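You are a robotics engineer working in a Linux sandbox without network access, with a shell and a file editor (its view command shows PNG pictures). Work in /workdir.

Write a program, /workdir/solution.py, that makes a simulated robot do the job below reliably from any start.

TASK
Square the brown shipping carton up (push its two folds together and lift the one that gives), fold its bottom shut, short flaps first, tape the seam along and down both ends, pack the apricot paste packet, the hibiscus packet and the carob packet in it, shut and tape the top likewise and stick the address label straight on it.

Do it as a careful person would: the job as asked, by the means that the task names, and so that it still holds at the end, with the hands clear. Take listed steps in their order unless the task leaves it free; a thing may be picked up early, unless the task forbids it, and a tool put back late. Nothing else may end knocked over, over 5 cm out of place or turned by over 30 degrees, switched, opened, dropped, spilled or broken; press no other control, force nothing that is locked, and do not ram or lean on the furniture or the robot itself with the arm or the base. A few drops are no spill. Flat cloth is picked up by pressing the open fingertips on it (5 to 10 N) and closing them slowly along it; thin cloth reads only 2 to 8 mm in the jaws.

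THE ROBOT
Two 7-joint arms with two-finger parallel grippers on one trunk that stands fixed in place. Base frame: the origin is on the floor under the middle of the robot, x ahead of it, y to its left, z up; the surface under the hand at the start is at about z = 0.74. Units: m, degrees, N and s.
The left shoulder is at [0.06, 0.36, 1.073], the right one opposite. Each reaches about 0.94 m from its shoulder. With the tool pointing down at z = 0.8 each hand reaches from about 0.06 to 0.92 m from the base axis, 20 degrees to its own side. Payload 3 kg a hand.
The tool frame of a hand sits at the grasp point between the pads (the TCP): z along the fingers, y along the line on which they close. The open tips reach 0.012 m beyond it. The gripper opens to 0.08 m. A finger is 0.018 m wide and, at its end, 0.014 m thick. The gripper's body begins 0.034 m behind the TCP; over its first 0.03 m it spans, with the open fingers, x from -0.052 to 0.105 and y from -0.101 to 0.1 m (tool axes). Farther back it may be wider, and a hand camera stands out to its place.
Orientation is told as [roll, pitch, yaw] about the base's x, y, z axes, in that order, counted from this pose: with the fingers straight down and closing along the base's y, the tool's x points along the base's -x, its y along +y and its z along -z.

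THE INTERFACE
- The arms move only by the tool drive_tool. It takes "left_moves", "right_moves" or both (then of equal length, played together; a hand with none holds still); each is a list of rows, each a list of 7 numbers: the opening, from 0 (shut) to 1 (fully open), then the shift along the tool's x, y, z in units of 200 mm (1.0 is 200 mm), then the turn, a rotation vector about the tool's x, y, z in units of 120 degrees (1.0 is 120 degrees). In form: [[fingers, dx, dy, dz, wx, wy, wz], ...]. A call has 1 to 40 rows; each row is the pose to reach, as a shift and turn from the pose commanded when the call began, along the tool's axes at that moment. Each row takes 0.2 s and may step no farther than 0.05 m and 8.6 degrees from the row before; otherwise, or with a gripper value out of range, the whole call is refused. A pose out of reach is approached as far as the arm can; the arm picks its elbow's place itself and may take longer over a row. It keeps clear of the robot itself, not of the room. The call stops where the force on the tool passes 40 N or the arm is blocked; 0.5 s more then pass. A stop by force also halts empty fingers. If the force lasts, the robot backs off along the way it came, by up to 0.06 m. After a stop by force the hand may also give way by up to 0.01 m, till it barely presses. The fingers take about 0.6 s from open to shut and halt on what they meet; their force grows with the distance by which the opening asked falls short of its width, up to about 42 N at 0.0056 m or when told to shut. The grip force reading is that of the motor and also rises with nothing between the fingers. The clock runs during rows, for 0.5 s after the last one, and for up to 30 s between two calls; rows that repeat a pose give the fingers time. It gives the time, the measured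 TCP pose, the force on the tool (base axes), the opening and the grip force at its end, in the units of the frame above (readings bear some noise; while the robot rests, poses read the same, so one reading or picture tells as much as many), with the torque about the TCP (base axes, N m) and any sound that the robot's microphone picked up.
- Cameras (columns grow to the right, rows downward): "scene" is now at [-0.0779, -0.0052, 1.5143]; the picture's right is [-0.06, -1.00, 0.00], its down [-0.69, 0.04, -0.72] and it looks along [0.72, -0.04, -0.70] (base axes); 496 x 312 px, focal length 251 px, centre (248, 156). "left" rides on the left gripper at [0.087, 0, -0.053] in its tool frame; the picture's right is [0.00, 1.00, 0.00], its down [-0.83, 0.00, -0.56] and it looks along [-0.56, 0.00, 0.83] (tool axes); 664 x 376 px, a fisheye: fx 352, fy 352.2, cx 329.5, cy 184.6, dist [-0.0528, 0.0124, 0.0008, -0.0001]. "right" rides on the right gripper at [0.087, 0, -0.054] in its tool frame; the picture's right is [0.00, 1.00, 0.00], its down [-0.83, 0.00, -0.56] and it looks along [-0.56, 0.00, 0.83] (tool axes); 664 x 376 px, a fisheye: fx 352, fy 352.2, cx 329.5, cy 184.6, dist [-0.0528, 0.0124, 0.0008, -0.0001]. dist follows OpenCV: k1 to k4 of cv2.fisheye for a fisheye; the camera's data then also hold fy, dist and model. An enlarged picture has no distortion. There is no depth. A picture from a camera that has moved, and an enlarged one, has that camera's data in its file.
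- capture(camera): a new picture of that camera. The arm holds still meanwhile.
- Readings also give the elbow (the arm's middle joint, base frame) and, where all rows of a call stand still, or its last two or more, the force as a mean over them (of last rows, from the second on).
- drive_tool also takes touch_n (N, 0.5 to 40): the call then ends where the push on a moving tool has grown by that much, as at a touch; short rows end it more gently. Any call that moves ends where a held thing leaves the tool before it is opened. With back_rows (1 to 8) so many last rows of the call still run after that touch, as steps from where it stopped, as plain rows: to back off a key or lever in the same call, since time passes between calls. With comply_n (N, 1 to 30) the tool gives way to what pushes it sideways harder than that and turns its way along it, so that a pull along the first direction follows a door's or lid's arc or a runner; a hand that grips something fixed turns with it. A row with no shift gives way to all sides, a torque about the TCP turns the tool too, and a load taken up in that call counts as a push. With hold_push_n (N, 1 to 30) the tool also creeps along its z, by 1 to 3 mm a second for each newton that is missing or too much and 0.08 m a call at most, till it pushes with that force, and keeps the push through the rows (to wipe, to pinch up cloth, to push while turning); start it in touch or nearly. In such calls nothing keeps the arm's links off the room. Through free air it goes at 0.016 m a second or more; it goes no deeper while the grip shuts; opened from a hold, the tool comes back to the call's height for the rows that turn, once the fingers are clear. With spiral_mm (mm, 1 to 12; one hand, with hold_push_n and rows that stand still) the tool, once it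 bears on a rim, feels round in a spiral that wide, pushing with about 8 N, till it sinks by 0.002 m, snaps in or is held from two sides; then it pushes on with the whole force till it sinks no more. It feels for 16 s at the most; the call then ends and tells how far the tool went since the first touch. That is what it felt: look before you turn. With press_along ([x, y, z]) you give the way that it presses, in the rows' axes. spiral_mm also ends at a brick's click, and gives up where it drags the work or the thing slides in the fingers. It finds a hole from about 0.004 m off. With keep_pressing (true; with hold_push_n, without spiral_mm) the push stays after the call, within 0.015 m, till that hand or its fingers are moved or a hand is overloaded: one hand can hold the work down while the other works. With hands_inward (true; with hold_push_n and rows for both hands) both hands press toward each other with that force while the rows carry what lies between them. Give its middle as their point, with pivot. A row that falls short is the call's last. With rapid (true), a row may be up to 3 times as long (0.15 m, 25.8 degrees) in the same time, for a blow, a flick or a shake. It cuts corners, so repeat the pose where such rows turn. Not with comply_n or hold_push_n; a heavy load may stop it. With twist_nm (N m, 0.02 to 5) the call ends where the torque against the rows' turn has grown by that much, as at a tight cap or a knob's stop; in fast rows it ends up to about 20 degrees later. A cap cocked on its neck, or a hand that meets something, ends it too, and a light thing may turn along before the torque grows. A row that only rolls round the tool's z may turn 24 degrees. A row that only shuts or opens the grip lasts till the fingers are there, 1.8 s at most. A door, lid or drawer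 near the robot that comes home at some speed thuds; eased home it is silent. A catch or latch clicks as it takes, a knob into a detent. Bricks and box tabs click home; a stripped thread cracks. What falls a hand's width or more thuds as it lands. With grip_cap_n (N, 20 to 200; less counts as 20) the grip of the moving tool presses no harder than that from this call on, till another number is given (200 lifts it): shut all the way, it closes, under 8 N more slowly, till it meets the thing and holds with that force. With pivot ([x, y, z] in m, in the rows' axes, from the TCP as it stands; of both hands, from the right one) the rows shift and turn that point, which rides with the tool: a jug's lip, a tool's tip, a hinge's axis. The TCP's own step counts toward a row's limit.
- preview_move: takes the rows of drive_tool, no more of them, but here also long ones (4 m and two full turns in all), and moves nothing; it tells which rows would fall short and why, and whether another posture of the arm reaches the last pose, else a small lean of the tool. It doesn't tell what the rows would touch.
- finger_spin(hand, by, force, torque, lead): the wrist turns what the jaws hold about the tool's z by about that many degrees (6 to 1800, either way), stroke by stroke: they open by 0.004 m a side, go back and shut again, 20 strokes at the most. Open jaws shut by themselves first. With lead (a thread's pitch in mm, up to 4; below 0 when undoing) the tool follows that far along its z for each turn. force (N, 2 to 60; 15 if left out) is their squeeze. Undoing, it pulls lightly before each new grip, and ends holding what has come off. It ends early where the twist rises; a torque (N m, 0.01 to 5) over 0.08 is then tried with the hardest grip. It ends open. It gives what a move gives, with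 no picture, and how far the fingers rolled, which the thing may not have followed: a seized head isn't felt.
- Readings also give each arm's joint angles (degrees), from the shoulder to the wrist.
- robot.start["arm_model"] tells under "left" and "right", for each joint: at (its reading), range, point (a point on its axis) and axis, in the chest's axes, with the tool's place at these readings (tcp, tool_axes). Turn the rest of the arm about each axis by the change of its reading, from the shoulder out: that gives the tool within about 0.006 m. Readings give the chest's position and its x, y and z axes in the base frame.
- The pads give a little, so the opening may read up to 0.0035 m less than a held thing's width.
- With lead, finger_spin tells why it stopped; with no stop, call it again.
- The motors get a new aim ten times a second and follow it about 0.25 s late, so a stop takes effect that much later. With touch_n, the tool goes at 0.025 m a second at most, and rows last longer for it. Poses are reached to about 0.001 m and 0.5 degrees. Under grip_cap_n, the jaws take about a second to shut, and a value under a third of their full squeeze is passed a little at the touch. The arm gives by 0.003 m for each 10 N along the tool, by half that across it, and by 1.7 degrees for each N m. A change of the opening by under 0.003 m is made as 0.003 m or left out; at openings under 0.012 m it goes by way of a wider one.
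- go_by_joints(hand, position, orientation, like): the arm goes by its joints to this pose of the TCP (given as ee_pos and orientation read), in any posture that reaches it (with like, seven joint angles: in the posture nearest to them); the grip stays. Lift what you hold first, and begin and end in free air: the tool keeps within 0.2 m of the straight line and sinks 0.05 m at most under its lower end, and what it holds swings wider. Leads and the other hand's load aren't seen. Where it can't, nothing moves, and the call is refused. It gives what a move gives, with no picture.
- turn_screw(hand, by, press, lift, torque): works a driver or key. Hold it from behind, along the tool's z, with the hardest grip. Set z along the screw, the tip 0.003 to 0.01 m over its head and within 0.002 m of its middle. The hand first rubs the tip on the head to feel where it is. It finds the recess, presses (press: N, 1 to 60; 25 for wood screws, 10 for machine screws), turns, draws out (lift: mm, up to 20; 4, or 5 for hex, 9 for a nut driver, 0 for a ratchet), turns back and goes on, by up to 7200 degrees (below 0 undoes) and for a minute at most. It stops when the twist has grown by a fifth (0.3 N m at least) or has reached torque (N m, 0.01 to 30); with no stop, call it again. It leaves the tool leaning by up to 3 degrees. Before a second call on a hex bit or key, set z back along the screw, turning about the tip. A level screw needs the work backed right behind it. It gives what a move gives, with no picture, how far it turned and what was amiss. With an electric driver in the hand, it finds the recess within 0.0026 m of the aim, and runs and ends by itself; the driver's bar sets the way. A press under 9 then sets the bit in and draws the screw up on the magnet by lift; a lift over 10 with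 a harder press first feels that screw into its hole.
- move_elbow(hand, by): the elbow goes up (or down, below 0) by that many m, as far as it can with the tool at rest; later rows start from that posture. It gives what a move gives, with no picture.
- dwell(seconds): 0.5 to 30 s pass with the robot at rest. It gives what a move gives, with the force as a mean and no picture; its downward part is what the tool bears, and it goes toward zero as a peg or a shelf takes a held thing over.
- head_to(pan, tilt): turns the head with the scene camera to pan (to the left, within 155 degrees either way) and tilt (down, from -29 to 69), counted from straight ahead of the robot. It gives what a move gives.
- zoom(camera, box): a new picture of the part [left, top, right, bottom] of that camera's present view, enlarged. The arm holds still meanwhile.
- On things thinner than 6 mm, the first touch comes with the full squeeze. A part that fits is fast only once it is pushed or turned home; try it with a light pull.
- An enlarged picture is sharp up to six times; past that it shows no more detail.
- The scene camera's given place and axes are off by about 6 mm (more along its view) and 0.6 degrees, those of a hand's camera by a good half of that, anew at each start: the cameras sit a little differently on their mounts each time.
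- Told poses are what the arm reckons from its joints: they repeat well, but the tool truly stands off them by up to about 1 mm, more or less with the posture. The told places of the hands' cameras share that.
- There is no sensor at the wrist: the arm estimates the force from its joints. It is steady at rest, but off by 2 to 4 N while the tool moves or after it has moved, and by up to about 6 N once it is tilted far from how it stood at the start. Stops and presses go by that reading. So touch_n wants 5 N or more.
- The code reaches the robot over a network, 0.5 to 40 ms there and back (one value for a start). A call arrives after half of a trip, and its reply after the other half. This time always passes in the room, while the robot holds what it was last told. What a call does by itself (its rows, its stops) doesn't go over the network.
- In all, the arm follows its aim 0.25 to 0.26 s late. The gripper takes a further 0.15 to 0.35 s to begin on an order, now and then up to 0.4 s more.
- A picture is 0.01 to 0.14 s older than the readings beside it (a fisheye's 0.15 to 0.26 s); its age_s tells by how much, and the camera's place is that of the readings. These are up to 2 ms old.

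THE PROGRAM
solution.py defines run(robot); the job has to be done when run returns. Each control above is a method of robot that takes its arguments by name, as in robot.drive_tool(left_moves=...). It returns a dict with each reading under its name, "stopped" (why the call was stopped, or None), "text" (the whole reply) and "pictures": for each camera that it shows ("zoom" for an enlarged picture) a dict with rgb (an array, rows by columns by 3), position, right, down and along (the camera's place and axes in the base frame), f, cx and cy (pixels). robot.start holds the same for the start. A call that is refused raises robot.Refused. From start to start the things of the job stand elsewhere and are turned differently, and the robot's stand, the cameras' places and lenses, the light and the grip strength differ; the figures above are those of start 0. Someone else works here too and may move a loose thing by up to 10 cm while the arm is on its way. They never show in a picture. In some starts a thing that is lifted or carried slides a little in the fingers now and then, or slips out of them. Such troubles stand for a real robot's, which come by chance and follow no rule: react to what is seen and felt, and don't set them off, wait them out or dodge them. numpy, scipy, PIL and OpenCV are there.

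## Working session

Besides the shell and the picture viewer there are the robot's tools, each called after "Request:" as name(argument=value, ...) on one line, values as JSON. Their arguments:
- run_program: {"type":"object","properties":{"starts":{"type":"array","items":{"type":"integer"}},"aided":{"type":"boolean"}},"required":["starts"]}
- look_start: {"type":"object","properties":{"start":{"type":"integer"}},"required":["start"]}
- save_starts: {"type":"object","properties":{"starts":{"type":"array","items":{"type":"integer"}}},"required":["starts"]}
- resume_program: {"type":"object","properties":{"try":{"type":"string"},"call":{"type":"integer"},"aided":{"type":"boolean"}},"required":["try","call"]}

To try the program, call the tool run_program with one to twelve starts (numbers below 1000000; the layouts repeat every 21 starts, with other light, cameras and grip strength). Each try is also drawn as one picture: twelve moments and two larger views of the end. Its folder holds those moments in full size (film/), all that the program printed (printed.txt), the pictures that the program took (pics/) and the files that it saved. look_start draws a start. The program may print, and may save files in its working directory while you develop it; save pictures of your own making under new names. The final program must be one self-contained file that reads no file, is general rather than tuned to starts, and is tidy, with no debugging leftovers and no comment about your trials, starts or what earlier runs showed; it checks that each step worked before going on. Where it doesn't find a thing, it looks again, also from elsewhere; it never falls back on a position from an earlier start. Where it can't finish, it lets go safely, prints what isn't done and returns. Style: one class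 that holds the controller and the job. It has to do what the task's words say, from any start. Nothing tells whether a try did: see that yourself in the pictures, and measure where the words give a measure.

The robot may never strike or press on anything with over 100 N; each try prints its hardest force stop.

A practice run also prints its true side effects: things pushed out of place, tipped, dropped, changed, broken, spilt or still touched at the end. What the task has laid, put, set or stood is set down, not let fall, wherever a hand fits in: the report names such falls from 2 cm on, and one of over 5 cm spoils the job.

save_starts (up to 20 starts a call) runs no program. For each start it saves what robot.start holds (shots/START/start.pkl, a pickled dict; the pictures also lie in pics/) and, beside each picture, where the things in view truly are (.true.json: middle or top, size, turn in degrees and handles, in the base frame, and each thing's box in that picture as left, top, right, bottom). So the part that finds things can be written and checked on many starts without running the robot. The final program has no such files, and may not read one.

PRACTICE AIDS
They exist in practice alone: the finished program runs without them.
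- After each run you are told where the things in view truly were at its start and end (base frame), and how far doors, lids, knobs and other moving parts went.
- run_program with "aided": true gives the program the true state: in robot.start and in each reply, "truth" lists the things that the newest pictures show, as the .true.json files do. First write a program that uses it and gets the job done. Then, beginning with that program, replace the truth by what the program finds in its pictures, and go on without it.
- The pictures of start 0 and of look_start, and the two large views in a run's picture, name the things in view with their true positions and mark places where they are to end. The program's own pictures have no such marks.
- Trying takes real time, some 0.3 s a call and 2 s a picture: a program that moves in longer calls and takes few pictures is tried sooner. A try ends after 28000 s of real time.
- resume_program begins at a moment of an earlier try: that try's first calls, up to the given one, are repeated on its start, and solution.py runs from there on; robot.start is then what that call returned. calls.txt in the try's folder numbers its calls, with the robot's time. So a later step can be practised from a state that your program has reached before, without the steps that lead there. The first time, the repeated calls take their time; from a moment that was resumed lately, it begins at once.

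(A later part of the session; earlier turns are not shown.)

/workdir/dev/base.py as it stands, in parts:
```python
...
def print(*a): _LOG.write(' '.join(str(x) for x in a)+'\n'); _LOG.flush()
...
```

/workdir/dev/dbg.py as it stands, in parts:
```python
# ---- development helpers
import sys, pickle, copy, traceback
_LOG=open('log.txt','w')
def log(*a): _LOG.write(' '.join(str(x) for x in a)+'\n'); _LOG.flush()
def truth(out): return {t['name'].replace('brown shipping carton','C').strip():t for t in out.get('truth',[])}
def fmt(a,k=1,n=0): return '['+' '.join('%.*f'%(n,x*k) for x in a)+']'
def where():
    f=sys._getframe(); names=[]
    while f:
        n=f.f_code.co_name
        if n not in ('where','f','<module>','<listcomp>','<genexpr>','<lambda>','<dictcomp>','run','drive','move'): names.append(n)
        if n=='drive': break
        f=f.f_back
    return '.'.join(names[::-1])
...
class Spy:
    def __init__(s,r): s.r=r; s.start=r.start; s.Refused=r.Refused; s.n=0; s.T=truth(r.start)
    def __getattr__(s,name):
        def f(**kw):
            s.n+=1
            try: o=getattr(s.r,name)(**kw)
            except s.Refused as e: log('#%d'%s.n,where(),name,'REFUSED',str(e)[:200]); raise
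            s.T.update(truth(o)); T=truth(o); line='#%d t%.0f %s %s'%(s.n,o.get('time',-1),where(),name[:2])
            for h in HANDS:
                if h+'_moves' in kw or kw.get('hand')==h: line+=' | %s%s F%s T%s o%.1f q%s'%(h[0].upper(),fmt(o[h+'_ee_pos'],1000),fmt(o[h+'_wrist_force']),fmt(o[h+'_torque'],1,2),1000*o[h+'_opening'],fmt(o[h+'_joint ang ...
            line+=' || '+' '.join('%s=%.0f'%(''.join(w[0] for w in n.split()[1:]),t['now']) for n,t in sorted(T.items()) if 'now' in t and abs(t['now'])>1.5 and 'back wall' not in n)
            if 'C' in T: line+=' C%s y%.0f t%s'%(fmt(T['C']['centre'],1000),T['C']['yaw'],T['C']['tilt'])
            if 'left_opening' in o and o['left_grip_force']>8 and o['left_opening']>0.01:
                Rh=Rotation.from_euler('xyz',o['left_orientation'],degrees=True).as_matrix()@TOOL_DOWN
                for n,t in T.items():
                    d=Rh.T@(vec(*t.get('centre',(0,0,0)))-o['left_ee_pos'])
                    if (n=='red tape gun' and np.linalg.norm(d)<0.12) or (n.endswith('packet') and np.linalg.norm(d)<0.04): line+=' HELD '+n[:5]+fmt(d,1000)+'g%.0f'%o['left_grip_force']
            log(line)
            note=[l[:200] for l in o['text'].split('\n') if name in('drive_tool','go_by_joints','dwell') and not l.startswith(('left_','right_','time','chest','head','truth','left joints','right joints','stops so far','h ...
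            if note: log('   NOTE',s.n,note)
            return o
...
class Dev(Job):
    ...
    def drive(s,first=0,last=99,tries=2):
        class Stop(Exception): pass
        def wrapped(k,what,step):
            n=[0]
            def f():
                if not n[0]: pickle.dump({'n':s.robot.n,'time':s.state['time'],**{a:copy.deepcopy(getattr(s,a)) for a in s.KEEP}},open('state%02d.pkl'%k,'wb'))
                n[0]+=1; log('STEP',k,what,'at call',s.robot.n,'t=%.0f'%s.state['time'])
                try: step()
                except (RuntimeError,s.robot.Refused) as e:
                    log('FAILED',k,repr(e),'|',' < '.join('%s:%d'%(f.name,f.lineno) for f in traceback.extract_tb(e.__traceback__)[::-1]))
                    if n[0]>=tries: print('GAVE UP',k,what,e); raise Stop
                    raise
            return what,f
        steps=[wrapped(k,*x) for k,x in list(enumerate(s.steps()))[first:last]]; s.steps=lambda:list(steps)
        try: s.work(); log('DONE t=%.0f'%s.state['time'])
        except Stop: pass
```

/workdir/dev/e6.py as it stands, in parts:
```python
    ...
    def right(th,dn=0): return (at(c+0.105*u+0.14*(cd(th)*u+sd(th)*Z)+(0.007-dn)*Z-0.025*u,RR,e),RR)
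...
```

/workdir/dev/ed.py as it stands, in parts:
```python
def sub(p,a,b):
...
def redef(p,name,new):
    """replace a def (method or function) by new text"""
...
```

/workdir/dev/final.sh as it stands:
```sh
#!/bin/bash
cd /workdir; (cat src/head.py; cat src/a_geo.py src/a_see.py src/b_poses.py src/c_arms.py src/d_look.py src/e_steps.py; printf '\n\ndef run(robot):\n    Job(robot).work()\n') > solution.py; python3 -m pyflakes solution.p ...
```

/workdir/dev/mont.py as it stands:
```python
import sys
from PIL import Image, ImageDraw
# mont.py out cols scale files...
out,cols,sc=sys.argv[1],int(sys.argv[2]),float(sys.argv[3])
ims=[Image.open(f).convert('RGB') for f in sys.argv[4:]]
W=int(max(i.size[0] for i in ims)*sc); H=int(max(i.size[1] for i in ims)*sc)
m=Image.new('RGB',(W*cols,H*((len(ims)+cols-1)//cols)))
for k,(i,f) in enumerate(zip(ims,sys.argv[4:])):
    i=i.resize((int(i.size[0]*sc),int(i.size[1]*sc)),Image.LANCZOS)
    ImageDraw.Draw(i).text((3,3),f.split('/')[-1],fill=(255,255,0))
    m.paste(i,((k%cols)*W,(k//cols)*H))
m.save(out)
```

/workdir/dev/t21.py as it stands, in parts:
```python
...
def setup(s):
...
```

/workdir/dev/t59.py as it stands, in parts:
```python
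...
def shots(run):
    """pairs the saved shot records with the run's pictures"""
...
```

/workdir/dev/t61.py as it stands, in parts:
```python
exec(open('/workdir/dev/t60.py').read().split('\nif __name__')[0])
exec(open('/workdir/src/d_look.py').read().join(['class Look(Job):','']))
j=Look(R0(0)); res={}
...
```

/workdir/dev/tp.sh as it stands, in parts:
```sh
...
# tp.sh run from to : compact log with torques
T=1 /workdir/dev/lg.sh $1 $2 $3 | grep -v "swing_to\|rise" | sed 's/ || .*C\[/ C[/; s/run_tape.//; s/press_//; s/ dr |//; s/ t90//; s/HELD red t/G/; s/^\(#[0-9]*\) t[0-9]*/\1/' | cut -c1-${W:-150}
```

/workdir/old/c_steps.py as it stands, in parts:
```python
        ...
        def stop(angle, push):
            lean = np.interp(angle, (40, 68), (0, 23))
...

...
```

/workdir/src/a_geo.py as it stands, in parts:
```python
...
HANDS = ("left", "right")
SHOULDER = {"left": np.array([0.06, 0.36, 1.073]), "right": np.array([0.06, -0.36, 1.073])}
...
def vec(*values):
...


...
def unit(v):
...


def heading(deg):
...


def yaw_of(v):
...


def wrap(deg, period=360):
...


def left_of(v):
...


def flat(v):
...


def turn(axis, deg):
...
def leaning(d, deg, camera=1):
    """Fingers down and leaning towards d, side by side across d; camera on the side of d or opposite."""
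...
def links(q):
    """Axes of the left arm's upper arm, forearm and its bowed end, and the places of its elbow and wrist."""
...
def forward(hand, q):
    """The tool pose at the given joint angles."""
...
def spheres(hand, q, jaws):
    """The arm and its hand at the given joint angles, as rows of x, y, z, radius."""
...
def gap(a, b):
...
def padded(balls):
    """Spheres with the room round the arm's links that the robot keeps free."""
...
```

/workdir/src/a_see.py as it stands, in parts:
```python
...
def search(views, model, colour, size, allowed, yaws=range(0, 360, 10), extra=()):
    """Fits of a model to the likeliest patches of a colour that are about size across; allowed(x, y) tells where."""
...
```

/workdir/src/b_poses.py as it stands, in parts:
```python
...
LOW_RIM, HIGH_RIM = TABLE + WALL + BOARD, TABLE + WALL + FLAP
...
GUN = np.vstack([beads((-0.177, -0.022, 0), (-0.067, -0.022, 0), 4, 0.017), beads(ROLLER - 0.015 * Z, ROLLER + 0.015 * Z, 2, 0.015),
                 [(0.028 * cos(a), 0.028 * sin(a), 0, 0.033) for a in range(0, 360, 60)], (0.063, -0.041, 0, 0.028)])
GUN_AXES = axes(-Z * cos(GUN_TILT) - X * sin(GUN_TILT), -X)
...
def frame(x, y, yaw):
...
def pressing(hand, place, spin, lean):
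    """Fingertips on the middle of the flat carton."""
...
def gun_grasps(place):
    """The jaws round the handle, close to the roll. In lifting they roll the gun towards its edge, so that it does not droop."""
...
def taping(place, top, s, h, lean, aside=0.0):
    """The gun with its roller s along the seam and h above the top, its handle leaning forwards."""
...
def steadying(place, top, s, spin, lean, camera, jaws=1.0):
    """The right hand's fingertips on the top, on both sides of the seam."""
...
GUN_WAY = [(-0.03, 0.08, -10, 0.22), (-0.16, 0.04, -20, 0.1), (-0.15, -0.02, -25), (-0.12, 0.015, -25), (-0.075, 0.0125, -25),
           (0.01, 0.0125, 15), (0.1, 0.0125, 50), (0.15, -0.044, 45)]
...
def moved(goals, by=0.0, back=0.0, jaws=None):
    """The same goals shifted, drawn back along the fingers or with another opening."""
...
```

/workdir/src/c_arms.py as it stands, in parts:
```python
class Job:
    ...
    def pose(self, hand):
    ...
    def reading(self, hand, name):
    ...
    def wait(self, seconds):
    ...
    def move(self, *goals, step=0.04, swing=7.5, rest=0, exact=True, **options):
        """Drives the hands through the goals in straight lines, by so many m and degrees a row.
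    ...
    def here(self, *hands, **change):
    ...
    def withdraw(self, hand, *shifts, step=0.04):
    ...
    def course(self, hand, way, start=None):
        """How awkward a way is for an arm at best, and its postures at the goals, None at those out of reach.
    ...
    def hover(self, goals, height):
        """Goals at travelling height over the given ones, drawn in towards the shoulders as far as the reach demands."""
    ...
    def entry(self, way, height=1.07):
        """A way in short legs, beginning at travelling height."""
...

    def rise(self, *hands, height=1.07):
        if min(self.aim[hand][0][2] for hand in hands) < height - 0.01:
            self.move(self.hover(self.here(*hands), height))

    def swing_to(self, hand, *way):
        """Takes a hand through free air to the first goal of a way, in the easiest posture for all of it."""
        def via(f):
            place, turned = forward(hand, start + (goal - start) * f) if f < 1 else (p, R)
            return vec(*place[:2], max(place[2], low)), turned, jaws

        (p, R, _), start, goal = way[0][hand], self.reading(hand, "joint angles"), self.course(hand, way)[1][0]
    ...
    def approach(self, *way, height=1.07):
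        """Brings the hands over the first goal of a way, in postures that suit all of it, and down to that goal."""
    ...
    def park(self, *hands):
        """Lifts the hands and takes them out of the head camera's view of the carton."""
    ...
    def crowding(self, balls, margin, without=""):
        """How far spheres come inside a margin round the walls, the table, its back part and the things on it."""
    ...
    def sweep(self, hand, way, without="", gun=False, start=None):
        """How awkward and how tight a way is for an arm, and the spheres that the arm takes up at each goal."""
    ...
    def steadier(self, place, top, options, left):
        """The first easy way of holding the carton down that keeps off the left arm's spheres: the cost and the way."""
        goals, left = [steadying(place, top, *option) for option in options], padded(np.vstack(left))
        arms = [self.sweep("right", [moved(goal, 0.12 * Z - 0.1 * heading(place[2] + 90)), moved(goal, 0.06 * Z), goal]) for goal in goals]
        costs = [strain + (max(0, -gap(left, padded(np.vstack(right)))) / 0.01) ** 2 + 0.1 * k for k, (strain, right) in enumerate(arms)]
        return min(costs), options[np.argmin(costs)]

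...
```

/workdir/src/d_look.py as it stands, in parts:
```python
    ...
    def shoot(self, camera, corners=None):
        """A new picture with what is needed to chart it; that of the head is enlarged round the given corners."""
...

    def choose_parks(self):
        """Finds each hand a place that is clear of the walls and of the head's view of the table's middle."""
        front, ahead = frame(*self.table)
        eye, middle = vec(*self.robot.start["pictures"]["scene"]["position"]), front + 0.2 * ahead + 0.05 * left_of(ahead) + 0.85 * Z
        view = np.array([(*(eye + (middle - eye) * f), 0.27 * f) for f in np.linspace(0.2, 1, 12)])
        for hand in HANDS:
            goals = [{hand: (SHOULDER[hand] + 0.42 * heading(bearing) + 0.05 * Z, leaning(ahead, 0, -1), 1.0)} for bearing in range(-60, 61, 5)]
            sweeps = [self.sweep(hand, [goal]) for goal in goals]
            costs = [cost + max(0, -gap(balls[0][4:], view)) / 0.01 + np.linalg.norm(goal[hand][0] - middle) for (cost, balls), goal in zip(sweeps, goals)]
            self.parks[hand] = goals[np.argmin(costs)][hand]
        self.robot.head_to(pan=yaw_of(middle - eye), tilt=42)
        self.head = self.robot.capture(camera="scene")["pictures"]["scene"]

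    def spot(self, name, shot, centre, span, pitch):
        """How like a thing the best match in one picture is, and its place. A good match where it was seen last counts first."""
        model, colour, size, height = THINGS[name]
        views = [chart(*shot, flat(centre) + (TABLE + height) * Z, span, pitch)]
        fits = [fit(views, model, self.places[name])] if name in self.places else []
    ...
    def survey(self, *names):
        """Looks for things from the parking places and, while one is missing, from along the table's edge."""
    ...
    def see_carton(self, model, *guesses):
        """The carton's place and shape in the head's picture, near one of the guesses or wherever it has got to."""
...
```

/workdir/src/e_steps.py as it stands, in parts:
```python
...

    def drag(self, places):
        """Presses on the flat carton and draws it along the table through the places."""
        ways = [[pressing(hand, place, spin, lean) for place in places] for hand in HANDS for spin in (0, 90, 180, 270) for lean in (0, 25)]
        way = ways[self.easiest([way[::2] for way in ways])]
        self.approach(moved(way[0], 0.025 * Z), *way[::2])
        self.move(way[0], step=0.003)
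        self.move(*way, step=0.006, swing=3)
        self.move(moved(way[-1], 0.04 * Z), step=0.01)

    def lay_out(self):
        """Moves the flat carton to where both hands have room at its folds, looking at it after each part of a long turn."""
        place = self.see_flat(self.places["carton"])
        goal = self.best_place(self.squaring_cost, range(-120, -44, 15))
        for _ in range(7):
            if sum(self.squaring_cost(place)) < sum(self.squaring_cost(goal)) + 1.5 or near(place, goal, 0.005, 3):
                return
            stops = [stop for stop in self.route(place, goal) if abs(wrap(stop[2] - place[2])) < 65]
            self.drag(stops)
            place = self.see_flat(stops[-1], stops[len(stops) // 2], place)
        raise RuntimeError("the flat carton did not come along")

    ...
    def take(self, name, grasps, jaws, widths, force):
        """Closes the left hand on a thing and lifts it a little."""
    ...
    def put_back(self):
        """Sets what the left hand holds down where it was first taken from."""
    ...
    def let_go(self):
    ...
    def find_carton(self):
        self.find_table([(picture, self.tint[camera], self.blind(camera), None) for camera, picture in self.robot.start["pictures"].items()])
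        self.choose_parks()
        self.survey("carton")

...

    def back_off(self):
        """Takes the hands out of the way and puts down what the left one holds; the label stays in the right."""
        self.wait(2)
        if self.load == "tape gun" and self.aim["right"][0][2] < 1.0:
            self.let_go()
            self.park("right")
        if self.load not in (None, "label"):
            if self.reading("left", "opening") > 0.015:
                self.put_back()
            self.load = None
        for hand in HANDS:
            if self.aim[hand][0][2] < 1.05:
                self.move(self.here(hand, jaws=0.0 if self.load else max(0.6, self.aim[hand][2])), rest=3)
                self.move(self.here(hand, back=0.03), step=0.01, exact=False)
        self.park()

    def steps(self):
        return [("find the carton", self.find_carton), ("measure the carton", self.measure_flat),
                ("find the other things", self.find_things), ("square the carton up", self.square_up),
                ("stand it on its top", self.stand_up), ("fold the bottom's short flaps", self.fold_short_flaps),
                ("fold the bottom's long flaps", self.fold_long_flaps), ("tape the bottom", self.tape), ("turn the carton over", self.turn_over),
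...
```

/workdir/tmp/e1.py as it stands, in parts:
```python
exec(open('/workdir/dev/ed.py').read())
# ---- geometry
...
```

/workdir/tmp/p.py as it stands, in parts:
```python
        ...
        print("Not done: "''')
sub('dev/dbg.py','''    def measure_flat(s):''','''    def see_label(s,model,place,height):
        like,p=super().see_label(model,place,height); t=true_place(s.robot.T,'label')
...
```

```bash
cd /workdir && n=$(grep -n "FAILED 7" runs/067_start1/log.txt | cut -d: -f1); sed -n "$((n-22)),$((n))p" runs/067_start1/log.txt | sed 's/work.attempt.tape.//; s/ q\[[^]]*\]//; s/run_tape.//; s/[lr]w=8. //; s/ t90//' | cut -c1-190; echo; sed -n "$n,\$p" runs/067_start1/log.txt | grep "run_tape\|heard\|SEE" | head -17 | sed 's/work.attempt.tape.//; s/ q\[[^]]*\]//; s/run_tape.//; s/[lr]w=8. //; s/ t90//' | cut -c1-190
```

```text
#199 t488 steady dr | R[647 319 989] F[0 3 -1] T[-0.43 0.19 -0.03] o80.0 || bbf=49 fbf=50 lbf=89 rbf=88 rw=88 C[588 384 861] y-171 HELD red t[-37 18 10]g26
#200 t491 steady dr | R[648 319 935] F[-2 0 9] T[-0.16 0.09 0.03] o65.7 || bbf=82 fbf=82 lbf=89 rbf=90 rw=87 C[587 382 861] y-170 HELD red t[-38 18 10]g25
#201 t492 steady dr | R[648 318 931] F[-2 2 10] T[-0.31 -0.01 -0.04] o66.0 || bbf=87 fbf=86 lbf=90 rbf=90 rw=87 C[587 382 861] y-170 HELD red t[-38 18 10]g26
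#202 t493 steady dr | R[648 319 928] F[-2 0 10] T[-0.23 0.09 0.11] o65.7 || bbf=90 fbf=89 lbf=90 rbf=90 rw=87 C[587 382 861] y-170 HELD red t[-38 17 10]g26
#203 t494 steady dr | R[648 318 928] F[0 1 12] T[-0.18 0.05 0.13] o65.7 || bbf=90 fbf=90 lbf=90 rbf=90 rw=87 C[587 382 861] y-170 HELD red t[-38 18 10]g26
#204 t494 steady dr | R[648 318 928] F[-0 1 16] T[-0.18 0.05 0.15] o65.7 || bbf=90 fbf=90 lbf=90 rbf=90 rw=87 C[587 382 861] y-170 HELD red t[-38 18 9]g26
#205 t-1 see_carton.see_carton.shoot.shoot zo || bbf=90 fbf=90 lbf=90 rbf=90 rw=87 C[587 382 861] y-170
   SEE <lambda> 0.65 [602 310] [11] err [2.0 -1.2 1.0]
#206 t499 dr | L[354 272 1027] F[3 -4 -3] T[0.15 0.21 -0.17] o22.0 || bbf=90 fbf=90 lbf=90 rbf=90 rw=87 C[587 382 861] y-170 HELD red t[-38 18 9]g25
#207 t501 press_wall.roll dr | L[368 274 1027] F[4 -4 -4] T[0.09 0.42 -0.24] o22.0 || bbf=90 fbf=90 lbf=90 rbf=90 rw=87 C[587 382 861] y-170 HELD red t[-38 17 10]g26
#208 t502 press_wall.roll dr | L[371 275 1027] F[4 -4 -4] T[-0.04 0.21 -0.12] o22.0 || bbf=90 fbf=90 lbf=90 rbf=90 rw=87 C[587 382 861] y-170 HELD red t[-38 18 10]g26
#209 t503 press_wall.roll dr | L[374 275 1027] F[4 -3 -4] T[0.00 0.29 -0.17] o22.0 || bbf=90 fbf=90 lbf=90 rbf=90 rw=87 C[587 382 861] y-170 HELD red t[-38 17 10]g26
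#210 t503 press_wall.roll dr | L[376 276 1026] F[1 -4 -4] T[-0.09 0.69 -0.30] o22.0 || bbf=90 fbf=90 lbf=90 rbf=90 rw=87 C[587 382 861] y-170 HELD red t[-38 18 10]g26
#211 t504 press_wall.roll dr | L[378 276 1026] F[-0 -4 -3] T[-0.10 1.03 -0.36] o22.0 || bbf=90 fbf=90 lbf=90 rbf=90 rw=87 C[587 382 861] y-170 HELD red t[-38 18 10]g26
#212 t505 press_wall.roll dr | L[380 276 1026] F[-2 -5 -3] T[-0.05 1.01 -0.28] o22.0 || bbf=90 fbf=90 lbf=90 rbf=90 rw=87 C[587 382 861] y-170 HELD red t[-37 18 10]g26
#213 t506 press_wall.roll dr | L[381 276 1025] F[-3 -4 -4] T[0.00 1.02 -0.15] o22.3 || bbf=90 fbf=90 lbf=90 rbf=90 rw=87 C[587 382 861] y-170 HELD red t[-37 18 10]g26
#214 t509 roll dr | L[382 276 1060] F[1 -4 -3] T[0.18 0.72 -0.52] o22.3 || bbf=90 btf=2 fbf=90 lbf=90 rbf=90 rw=87 C[587 382 861] y-170 HELD red t[-37 19 9]g26
#215 t512 roll dr | L[396 280 1081] F[4 -4 -3] T[0.04 0.25 -0.29] o22.0 || bbf=90 fbf=90 lbf=90 rbf=90 rw=87 C[587 382 861] y-170 HELD red t[-38 17 9]g26
#216 t513 press_top.roll dr | L[396 280 1076] F[5 -3 -2] T[0.26 0.21 -0.23] o22.0 || bbf=90 fbf=90 lbf=90 rbf=90 rw=87 C[587 382 861] y-170 HELD red t[-38 17 10]g26
#217 t514 press_top.roll dr | L[396 280 1075] F[4 -4 0] T[0.23 -0.08 -0.15] o22.0 || bbf=90 fbf=90 lbf=90 rbf=90 rw=87 C[587 382 861] y-170 HELD red t[-38 17 9]g26
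#218 t515 press_top.roll dr | L[396 279 1073] F[3 -4 3] T[0.21 -0.33 -0.02] o22.0 || bbf=90 fbf=90 lbf=90 rbf=90 rw=87 C[587 382 861] y-170 HELD red t[-38 18 10]g26
#219 t517 roll dr | L[420 284 1073] F[2 -3 3] T[0.04 -0.38 -0.08] o22.0 || bbf=90 fbf=90 lbf=90 rbf=90 rw=87 C[587 382 861] y-170 HELD red t[-39 17 10]g26
FAILED 7 RuntimeError('the tape did not catch') | 1317 < tape:1258 < f:1528

FAILED 7 RuntimeError('the tape did not catch') | 1317 < tape:1258 < f:1528
   SEE model 0.76 [599 310] [12 118 53] err [-0.7 -1.0 1.7]
   SEE <lambda> 0.64 [602 310] [12] err [2.1 -0.7 1.5]
#262 t598 dr | L[355 265 1027] F[3 -2 -4] T[0.14 0.41 0.00] o22.0 || bbf=90 fbf=90 lbf=90 rbf=90 rw=87 C[586 381 861] y-170 HELD red t[-38 18 4]g26
#263 t600 press_wall.roll dr | L[369 268 1027] F[5 -3 -6] T[-0.23 0.41 -0.41] o22.0 || bbf=90 fbf=90 lbf=90 rbf=90 rw=87 C[586 382 861] y-170 HELD red t[-38 17 5]g26
#264 t600 press_wall.roll dr | L[372 269 1026] F[4 -3 -5] T[-0.07 0.22 -0.32] o22.0 || bbf=90 fbf=90 lbf=90 rbf=90 rw=87 C[586 382 861] y-170 HELD red t[-38 17 4]g26
#265 t601 press_wall.roll dr | L[375 269 1027] F[1 -4 -5] T[-0.10 0.61 -0.14] o22.0 || bbf=90 fbf=90 lbf=90 rbf=90 rw=87 C[586 382 861] y-170 HELD red t[-38 17 4]g27
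#266 t602 press_wall.roll dr | L[376 270 1027] F[-1 -4 -4] T[-0.10 0.88 -0.21] o22.0 || bbf=90 fbf=90 lbf=90 rbf=90 rw=87 C[587 381 861] y-170 HELD red t[-38 18 5]g26
   NOTE 266 ['heard: rip']
#267 t603 press_wall.roll dr | L[379 270 1026] F[-1 -4 -5] T[-0.28 0.96 -0.28] o22.0 || bbf=90 btf=2 fbf=90 lbf=90 rbf=90 rw=87 C[587 381 861] y-170 HELD red t[-38 18 4]g26
#268 t604 press_wall.roll dr | L[381 270 1026] F[-1 -2 -5] T[-0.31 0.96 -0.21] o22.3 || bbf=90 fbf=90 lbf=90 rbf=90 rw=87 C[587 381 861] y-170 HELD red t[-38 19 4]g26
#269 t606 roll dr | L[381 271 1060] F[-2 -3 -5] T[-0.18 0.91 -0.06] o22.3 || bbf=90 btf=2 fbf=90 lbf=90 rbf=90 rw=87 C[587 381 861] y-170 HELD red t[-38 18 5]g26
   NOTE 269 ['heard: rip, rip']
#270 t610 roll dr | L[396 274 1081] F[3 -4 -6] T[-0.32 0.34 -0.12] o22.0 || bbf=90 fbf=90 lbf=90 rbf=90 rw=87 C[587 381 861] y-170 HELD red t[-39 17 4]g26
#271 t611 press_top.roll dr | L[397 274 1077] F[3 -4 -5] T[-0.06 0.39 -0.01] o22.0 || bbf=90 fbf=90 lbf=90 rbf=90 rw=87 C[587 381 861] y-170 HELD red t[-39 18 4]g26
#272 t612 press_top.roll dr | L[396 274 1075] F[3 -4 -1] T[0.05 0.07 -0.02] o22.0 || bbf=90 fbf=90 lbf=90 rbf=90 rw=87 C[587 381 861] y-170 HELD red t[-39 18 4]g25
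   NOTE 272 ['heard: rip']
```

```bash
cd /workdir && cat > dev/t62.py <<'E'
exec(open('/workdir/src/a_geo.py').read())
import re,glob,sys
for f in sorted(glob.glob('/workdir/runs/%s*/log.txt'%sys.argv[1])):
    o=[]; cur=None
    for l in open(f):
        h=re.search(r'HELD red t\[([^]]*)\]g(\d+)',l); w=l.split()[2].split('attempt.')[-1] if l[0]=='#' else ''
        if w=='tape.take' and h:
            q=vec(*map(float,re.search(r'q\[([^]]*)\]',l)[1].split())); R=forward('left',q)[1]; roll=np.degrees(np.arcsin(R[2,1]))
            if cur is None or cur['n']: cur={'t':'','n':0,'rip':None,'last':''}; o.append(cur)
            cur['t']+=' %.0f:%s'%(roll,h[1].split()[2])
        elif cur and h and not cur['n'] and 'run_tape' not in w and w!=cur['last'] and w in('tape.rise','tape.swing_to'): cur['t']+=' '+w[5]+h[1].split()[2]; cur['last']=w
        elif cur and 'run_tape' in w and h:
            if not cur['n']: cur['t']+=' [%s]g%s'%(h[1],h[2])
            cur['n']+=1
        elif cur and 'rip' in l and 'heard' in l and cur['rip'] is None: cur['rip']=cur['n']
        elif cur and l.startswith('FAILED') and cur['n'] and 'x' not in cur: cur['t']+=' '+l[22:50]; cur['x']=1
    if o: print(f.split('/')[3],' |'.join(c['t']+' rip@%s'%c['rip'] for c in o))
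E
python3 dev/t62.py '06[0-7]'
```

```text
062_start0  10:4 20:5 45:6 r5 s6 [-43 16 6]g42 rip@7
064_start4  20:9 45:6 r7 s7 19:4 44:4 r4 s4 rip@None
065_start16  -0:3 -29:3 r4 s3 [-44 18 3]g26 rip@4 | -1:3 -30:3 r3 s4 [-44 18 3]g26 ('the right hand fell short  rip@6
065_start2  10:4 40:3 r3 s3 [-33 18 3]g26 ('stopped in row 7 (left han rip@6
065_start5  21:4 44:5 r4 s5 [-36 17 12]g37 'the tape did not catch') |  rip@None
065_start7  10:3 41:3 r3 s3 [-39 17 2]g38 rip@6 | 10:3 40:3 r3 s3 [-36 17 3]g38 rip@6
066_start1  10:3 40:4 r4 s4 [-38 17 4]g23 rip@3 | 20:3 45:2 r2 s2 [-38 17 3]g22 ('the right hand fell short  rip@6 | 20:1 45:1 r1 s7 [-37 17 7]g26 ('the tape did not catch') | rip@None | 19:-1 44:-1 r0 rip@None
066_start16  0:4 -30:4 r4 s3 [-45 18 4]g26 'the right hand fell short o rip@6 | 0:3 -30:3 r3 s2 [-44 18 2]g26 rip@4 | -1:4 -30:4 r7 s6 [-41 18 7]g26 rip@6
066_start2  10:4 39:3 r3 s4 rip@None
066_start4  9:3 40:3 r6 s6 [-41 17 6]g25 ('stopped in row 4 (left han rip@4 | 20:4 45:3 r3 s4 [-42 17 3]g25 ('the tape did not catch') | rip@None | 20:4 45:4 r4 s4 [-41 18 4]g25 ('the left hand fell short o rip@None
066_start5  19:5 45:5 r5 s5 [-38 18 5]g37 ('stopped in row 7 (left han rip@7 | 20:4 45:4 r4 s4 [-40 18 3]g37 rip@7
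066_start9  19:4 45:4 r4 s4 20:8 45:8 r8 s8 21:4 45:4 r4 s4 rip@None
067_start1  10:4 40:9 r10 s10 [-38 18 9]g25 'the tape did not catch') |  rip@None | 9:3 40:4 r4 s5 [-38 18 4]g26 rip@5 | 20:9 45:5 r5 s5 [-39 18 6]g26  controller broke the call o rip@7
067_start2  10:5 40:4 r4 s4 [-32 18 4]g27 rip@5 | 10:4 41:4 r4 s4 [-33 18 4]g27 rip@8
067_start3  10:2 40:1 r1 s1 [-42 18 1]g31 rip@5 | 9:2 41:2 r2 s2 [-43 18 4]g30 rip@7
067_start4  10:3 40:3 r3 s4 [-39 17 2]g25 rip@5 | 20:5 44:4 r3 s4 [-40 17 4]g25 rip@6
067_start6  20:2 45:2 r2 s2 [-41 17 2]g35 ('the left hand fell short o rip@6
067_start9  21:4 45:4 r4 s5 [-33 17 5]g42 ('the jaws missed the carob  rip@6
```

```bash
cd /workdir && cat > tmp/a.py <<'E'
exec(open('/workdir/dev/t60.py').read().split('\nif __name__')[0])
ims=[]
for run in ['067_start1','065_start5','066_start1','066_start16']:
    L=open('/workdir/runs/%s/log.txt'%run).read().split('\n')
    for r,p,load in shots('/workdir/runs/'+run):
        if r['where'].endswith('tape.see_carton.see_carton.shoot.shoot'):
            g=r['T']['red tape gun']; l=[l for l in L if l.startswith('#') and int(l.split()[0][1:])<r['n'] and '| L[' in l][-1]
            q=vec(*map(float,re.search(r'\| L.*? q\[([^]]*)\]',l)[1].split())); P,R=forward('left',q); P=vec(*map(float,re.search(r'\| L\[([^]]*)\]',l)[1].split()))/1000
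            G=R@GUN_AXES.T
            print(run,r['n'],{k:v for k,v in g.items() if k in('yaw','tilt','size')},'held',np.round(1000*R.T@(vec(*g['centre'])-P)),'a',G[:,0],'up',G[:,2],'box',r['box'][2].round(1),r['T']['C']['yaw'])
            ims.append(p)
print(g)
os.system('cd /workdir; python3 dev/mont.py tmp/m.png 2 1 '+' '.join(ims[:2]))
E
sed -i '1i import re' tmp/a.py; python3 tmp/a.py x; grep -h -B1 "heard: rip" runs/06[5-7]*/log.txt | grep "^#" | awk '{print $3}' | sed 's/.*run_tape.//' | sort | uniq -c; for f in runs/06[67]*/log.txt; do awk '/STEP/{f=0} /^#/{w=$3} /heard: rip/&&!f{sub(/.*run_tape./,"",w); printf "%s ",w; f=1}' $f; done
```

```text
      3 let_go.withdraw
    148 press_top.roll
     35 press_wall.roll
     60 roll
press_wall.roll press_wall.roll press_wall.roll press_wall.roll press_wall.roll press_wall.roll press_wall.roll press_wall.roll press_wall.roll press_wall.roll press_wall.roll press_wall.roll press_wall.roll press_wall.roll press_wall.roll press_wall.roll press_wall.roll press_wall.roll Traceback (most recent call last):
  File "/workdir/tmp/a.py", line 13, in <module>
    print(g)
          ^
NameError: name 'g' is not defined
```

View /workdir/tmp/m.png

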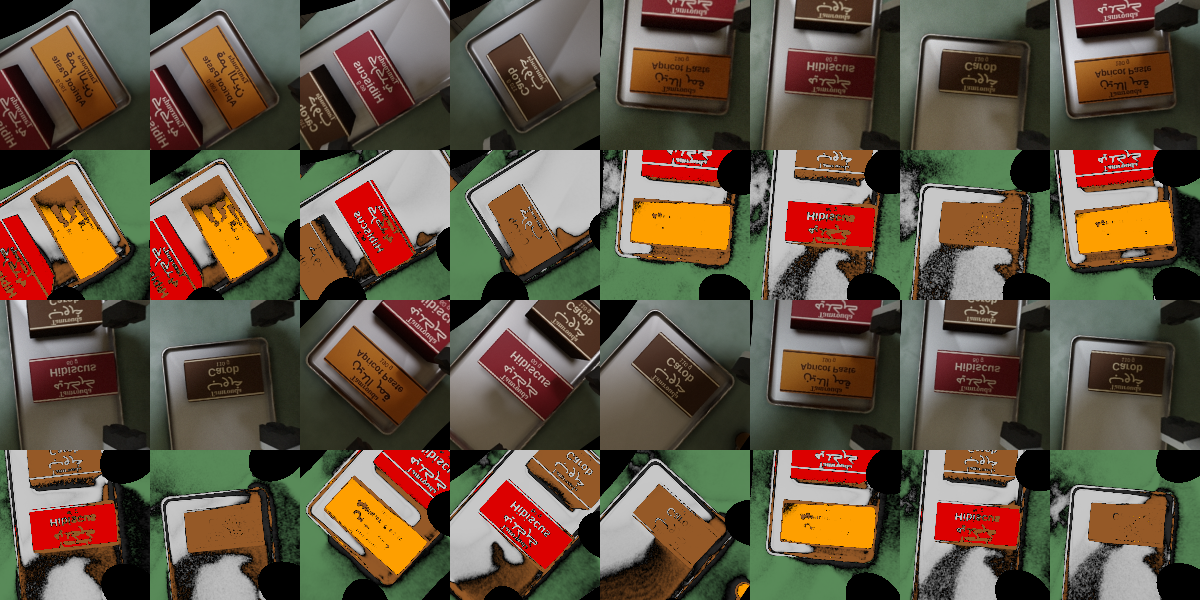

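```bash
cd /workdir && sed -i "s/r\['where'\].endswith('tape.see_carton.see_carton.shoot.shoot')/'tape.see_carton' in r['where']/; s/^print(g)//; s/^os.system.*//" tmp/a.py && python3 tmp/a.py x; python3 -c "
import pickle;r=pickle.load(open('/workdir/runs/067_start1/shot205.pkl','rb'));print(r['where'],r['T']['red tape gun'])"
```

```text
067_start1 205 {'size': [0.307, 0.125, 0.058], 'yaw': -27.0, 'tilt': 98} held [-37.  19.  10.] a [ 0.19   0.042 -0.981] up [-0.188  0.982  0.005] box 10.6 -170.0
067_start1 261 {'size': [0.307, 0.125, 0.058], 'yaw': 4.0, 'tilt': 91} held [-38.  18.   5.] a [ 0.177  0.042 -0.983] up [-0.201  0.98   0.006] box 11.7 -170.0
067_start1 530 {'size': [0.307, 0.125, 0.058], 'yaw': 22.0, 'tilt': 88} held [-38.  18.   6.] a [ 0.193  0.026 -0.981] up [-0.142  0.99  -0.002] box 8.5 -173.0
065_start5 170 {'size': [0.307, 0.125, 0.058], 'yaw': 40.0, 'tilt': 87} held [-38.  19.   4.] a [ 0.154  0.086 -0.984] up [-0.429  0.903  0.012] box 25.2 -152.0
066_start1 198 {'size': [0.307, 0.125, 0.058], 'yaw': -2.0, 'tilt': 91} held [-38.  17.   3.] a [ 0.419  0.005 -0.908] up [-0.033  0.999 -0.01 ] box 1.7 -180.0
066_start1 466 {'size': [0.307, 0.125, 0.058], 'yaw': 7.0, 'tilt': 89} held [-38.  17.   1.] a [ 0.411  0.017 -0.911] up [-0.061  0.998 -0.009] box 3.2 2.0
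066_start1 540 {'size': [0.307, 0.125, 0.058], 'yaw': -12.0, 'tilt': 96} held [-36.  17.   8.] a [ 0.413  0.03  -0.91 ] up [-0.065  0.998  0.004] box 3.2 2.0
066_start16 215 {'size': [0.307, 0.125, 0.058], 'yaw': 1.0, 'tilt': 91} held [-45.  19.   3.] a [ 0.398  0.005 -0.918] up [-0.048  0.999 -0.015] box 2.6 2.0
066_start16 282 {'size': [0.307, 0.125, 0.058], 'yaw': 1.0, 'tilt': 91} held [-43.  17.   2.] a [ 0.412  0.021 -0.911] up [-0.064  0.998 -0.006] box 2.9 2.0
066_start16 536 {'size': [0.307, 0.125, 0.058], 'yaw': -10.0, 'tilt': 95} held [-42.  18.   6.] a [ 0.42   0.024 -0.907] up [-0.039  0.999  0.009] box 1.9 2.0
work.attempt.tape.see_carton.see_carton.shoot {'name': 'red tape gun', 'centre': [0.456, 0.503, 1.125], 'size': [0.307, 0.125, 0.058], 'yaw': -27.0, 'tilt': 98, 'foot_top_z': [0.961, 1.29], 'handles': [[0.455, 0.515, 1.219]]}
```

```bash
cd /workdir && python3 - <<'E'
exec(open('/workdir/dev/ed.py').read())
redef('src/d_look.py','choose_parks','''
    def choose_parks(self):
        """Finds each hand a place that is clear of the walls, of the other arm's work and of the head's view of the table's middle."""
        def cost(hand, goal):
            strain, (balls,) = self.sweep(hand, [goal])
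            return (strain + self.crowding(balls, 0.05) + max(0, -gap(balls[4:], view)) / 0.01
                    + abs(math.dist(goal[hand][0][:2], middle[:2]) - 0.55) / 0.1)

        front, ahead = frame(*self.table)
        eye, middle = vec(*self.robot.start["pictures"]["scene"]["position"]), front + 0.2 * ahead + 0.05 * left_of(ahead) + 0.85 * Z
        view = np.array([(*(eye + (middle - eye) * f), 0.27 * f) for f in np.linspace(0.2, 1, 12)])
        for hand in HANDS:
            goals = [{hand: (SHOULDER[hand] + 0.42 * heading(bearing) + 0.05 * Z, leaning(ahead, 0, -1), 1.0)} for bearing in range(-60, 61, 5)]
            self.parks.update(min(goals, key=functools.partial(cost, hand)))
        self.robot.head_to(pan=yaw_of(middle - eye), tilt=42)
        self.head = self.robot.capture(camera="scene")["pictures"]["scene"]
''')
redef('src/c_arms.py','easiest','''
    def easiest(self, ways, without="", dislikes=0):
        """The index of the way for one hand that gives the least trouble, the other arm staying where it is."""
        def cost(way):
            (hand,), (other,) = way[0], set(HANDS) - set(way[0])
            strain, balls = self.sweep(hand, self.entry(way), without)
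            return strain + clash(np.vstack(balls), spheres(other, self.reading(other, "joint angles"), 1.0))

        return np.argmin(np.add([cost(way) for way in ways], dislikes))
''')
redef('src/a_geo.py','padded','''
def clash(a, b):
    """How far the spheres of two arms come inside the room that the robot keeps free round their links."""
    a, b = (np.column_stack([balls[:, :3], balls[:, 3] + 0.018 * (balls[:, 3] > 0.035)]) for balls in (a, b))
    return (min(0, gap(a, b)) / 0.01) ** 2
''')
sub('src/c_arms.py','goals, left = [steadying(place, top, *option) for option in options], padded(np.vstack(left))','goals = [steadying(place, top, *option) for option in options]')
sub('src/c_arms.py','strain + (max(0, -gap(left, padded(np.vstack(right)))) / 0.01) ** 2 + 0.1 * k','strain + clash(np.vstack(left), np.vstack(right)) + 0.1 * k')
redef('src/e_steps.py','drag','''
    def drag(self, places):
        """Presses on the flat carton and draws it along the table through the places.

        It follows a turn best under an upright hand whose fingertips are on one wall."""
        options = list(itertools.product(HANDS, (0, 90, 180, 270), (0, 25)))
        ways = [[pressing(hand, place, spin, lean) for place in places] for hand, spin, lean in options]
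        way = ways[self.easiest([way[::2] for way in ways], dislikes=[spin % 180 / 30 + lean / 12 for _, spin, lean in options])]
        self.approach(moved(way[0], 0.025 * Z), *way[::2])
        self.move(way[0], step=0.003)
        self.move(*way, step=0.006, swing=3)
        self.move(moved(way[-1], 0.04 * Z), step=0.01)
''')
sub('src/e_steps.py','''        for _ in range(7):
            if sum(self.squaring_cost''','''        for _ in range(10):
            if sum(self.squaring_cost''')
sub('src/e_steps.py','abs(wrap(stop[2] - place[2])) < 65]','abs(wrap(stop[2] - place[2])) < 50]')
# watchdog and real time in the log
sub('dev/dbg.py','import sys, pickle, copy, traceback','import sys, pickle, copy, traceback, time as _time\nclass Slow(BaseException): pass')
sub('dev/dbg.py','''            s.n+=1
            try: o=getattr(s.r,name)(**kw)
            except s.Refused as e: log('#%d'%s.n,where(),name,'REFUSED',str(e)[:200]); raise
''','''            s.n+=1; t0=_time.time()
            try: o=getattr(s.r,name)(**kw)
            except s.Refused as e:
                log('#%d'%s.n,where(),name,'REFUSED',str(e)[:200])
                if _time.time()-t0>200: log('   NOTE SLOW',s.n,_time.time()-t0); raise Slow
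                raise
            dt=_time.time()-t0; rt=max(1,o.get('time',s.t)-s.t); s.t=o.get('time',s.t)
            if dt>20+12*rt:
                log('   NOTE SLOW',s.n,'%.0f s for %.1f'%(dt,rt)); s.slow+=dt
                if s.slow>300: raise Slow
''')
sub('dev/dbg.py','s.n=0; s.T=truth(r.start)','s.n=0; s.T=truth(r.start); s.t=r.start["time"]; s.slow=0')
sub('dev/dbg.py','except Stop: pass','except (Stop,Slow): pass')
E
cat > tmp/a.py <<'E'
exec(open('/workdir/dev/t60.py').read().split('\nif __name__')[0])
exec(open('/workdir/src/d_look.py').read().join(['class Look(Job):','']))
for s in (0,1,2,4,5,6,9,16,18,20):
    k=setup(s); j=Look(R0(s)); j.table=k.table; j.robot.head_to=lambda **k:0; j.robot.capture=lambda **k:{'pictures':{'scene':0}}; j.choose_parks()
    print(s,[ (j.parks[h][0][:2],j.course(h,[j.parks])[1][0].round()) for h in HANDS])
E
python3 tmp/a.py x
```

```text
0 [(array([0.48, 0.36]), array([  0., -24.,  -0., 136.,  -0.,  68.,   0.])), (array([ 0.455, -0.504]), array([-14., -25.,  -5., 136.,  -2.,  68., -18.]))]
1 [(array([0.27 , 0.724]), array([-51., -25.,  -8., 136.,  -3.,  68., -12.])), (array([ 0.301, -0.016]), array([ 43., -25.,  10., 136.,   5.,  69.,   6.]))]
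2 [(array([0.474, 0.433]), array([ -7., -24.,  -3., 136.,  -1.,  68.,  -9.])), (array([ 0.474, -0.433]), array([ -7., -24.,  -3., 136.,  -1.,  68.,  -9.]))]
4 [(array([0.27 , 0.724]), array([-51., -25.,  -8., 136.,  -3.,  68., -12.])), (array([ 0.301, -0.016]), array([ 43., -25.,  10., 136.,   5.,  69.,   6.]))]
5 [(array([0.478, 0.397]), array([ -8., -24.,   3., 136.,   1.,  68.,  -6.])), (array([ 0.474, -0.433]), array([ -7., -24.,  -3., 136.,  -1.,  68.,  -9.]))]
6 [(array([0.48, 0.36]), array([  0., -24.,  -0., 136.,  -0.,  68.,   0.])), (array([ 0.455, -0.504]), array([-14., -25.,  -5., 136.,  -2.,  68., -18.]))]
9 [(array([0.466, 0.469]), array([-15., -24.,  -0., 136.,  -0.,  68., -15.])), (array([ 0.478, -0.397]), array([ -8., -24.,   3., 136.,   1.,  68.,  -6.]))]
16 [(array([0.27 , 0.724]), array([-51., -25.,  -8., 136.,  -3.,  68., -12.])), (array([ 0.301, -0.016]), array([ 43., -25.,  10., 136.,   5.,  69.,   6.]))]
18 [(array([0.466, 0.469]), array([-15., -24.,  -0., 136.,  -0.,  68., -15.])), (array([ 0.478, -0.397]), array([ -8., -24.,   3., 136.,   1.,  68.,  -6.]))]
20 [(array([0.48, 0.36]), array([  0., -24.,  -0., 136.,  -0.,  68.,   0.])), (array([ 0.455, -0.504]), array([-14., -25.,  -5., 136.,  -2.,  68., -18.]))]
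```

```bash
cd /workdir && python3 - <<'E'
exec(open('/workdir/dev/ed.py').read())
sub('src/d_look.py','''            return (strain + self.crowding(balls, 0.05) + max(0, -gap(balls[4:], view)) / 0.01
                    + abs(math.dist(goal[hand][0][:2], middle[:2]) - 0.55) / 0.1)
''','''            apart = math.dist(goal[hand][0][:2], middle[:2])
            return strain + self.crowding(balls, 0.05) + max(0, -gap(balls[4:], view)) / 0.01 + max(apart - 0.55, 10 * (0.55 - apart))
''')
# recovery
redef('src/e_steps.py','back_off','''
    def back_off(self):
        """Takes the hands out of the way and puts down what the left one holds; the label stays in the right."""
        self.wait(2)
        for hand, (p, _, jaws) in self.here(*HANDS).items():
            if math.dist(self.pose(hand)[0], p) > 0.03:
                self.aim[hand] = (*self.pose(hand), jaws)
        if self.load == "tape gun" and self.aim["right"][0][2] < 1.0:
            self.let_go()
            self.park("right")
        if self.load not in (None, "label"):
            if self.reading("left", "opening") > 0.015:
                self.put_back()
            self.load = None
        for hand in HANDS:
            if self.aim[hand][0][2] < 1.05:
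                self.move(self.here(hand, jaws=0.0 if self.load else max(0.6, self.aim[hand][2])), rest=3)
                self.move(self.here(hand, back=0.03), step=0.01, exact=False)
        self.park()
''')
redef('src/c_arms.py','rise','''
    def rise(self, *hands, height=1.07):
        """Lifts the hands to travelling height; one that cannot go straight up goes by way of its own shoulder's side."""
        if min(self.aim[hand][0][2] for hand in hands) < height - 0.01:
            self.move(self.hover(self.here(*hands), height), exact=False)
        for hand in hands:
            if self.aim[hand][0][2] < height - 0.04:
                self.withdraw(hand, 0.12 * unit(flat(SHOULDER[hand] - self.aim[hand][0])))
                self.move(self.hover(self.here(hand), height))
''')
E
python3 tmp/a.py x | head -4
cat > tmp/exp.py <<'E'

def run(robot):
    j=Dev(robot); j.find_carton(); j.survey('tape gun'); k=0
    front,ahead=frame(*j.table); place=vec(*(front+0.13*ahead)[:2],25 if abs(j.table[2])<20 else 8)
    for pitch in (0,7,-5):
        def grasps(p): return [[{'left':(g['left'][0],g['left'][1]@turn(Y,pitch),0.0)} for g in way] for way in gun_grasps(p)]
        try:
            j.homes={}; j.take('tape gun',grasps,0.7,(0.015,0.028),200); j.rise('left',height=1.2)
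            way=[taping(place,LOW_RIM,*p) for p in GUN_WAY]; j.swing_to('left',*way)
            for g in way[1:3]:
                j.move(g); shot=j.shoot('left'); j.robot.capture(camera='scene'); T=j.robot.T['red tape gun']; P,R=j.pose('left')
                pickle.dump({'shot':shot,'pose':(P,R),'T':T,'pitch':pitch},open('gun%d.pkl'%k,'wb')); k+=1
                log('   GUN',pitch,T['yaw'],T['tilt'],fmt(R.T@(vec(*T['centre'])-P),1000))
            j.put_back()
        except RuntimeError as e: log('FAILED',e); j.back_off()
E
cat src/a_geo.py src/a_see.py src/b_poses.py src/c_arms.py src/d_look.py src/e_steps.py dev/dbg.py tmp/exp.py > solution.py
```

```text
0 [(array([0.48, 0.36]), array([  0., -24.,  -0., 136.,  -0.,  68.,   0.])), (array([ 0.455, -0.504]), array([-14., -25.,  -5., 136.,  -2.,  68., -18.]))]
1 [(array([0.27 , 0.724]), array([-51., -25.,  -8., 136.,  -3.,  68., -12.])), (array([ 0.404, -0.119]), array([ 29., -25.,   5., 136.,   2.,  68., -12.]))]
2 [(array([0.474, 0.433]), array([ -7., -24.,  -3., 136.,  -1.,  68.,  -9.])), (array([ 0.466, -0.469]), array([-15., -24.,  -0., 136.,  -0.,  68., -15.]))]
4 [(array([0.27 , 0.724]), array([-51., -25.,  -8., 136.,  -3.,  68., -12.])), (array([ 0.404, -0.119]), array([ 29., -25.,   5., 136.,   2.,  68., -12.]))]
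```

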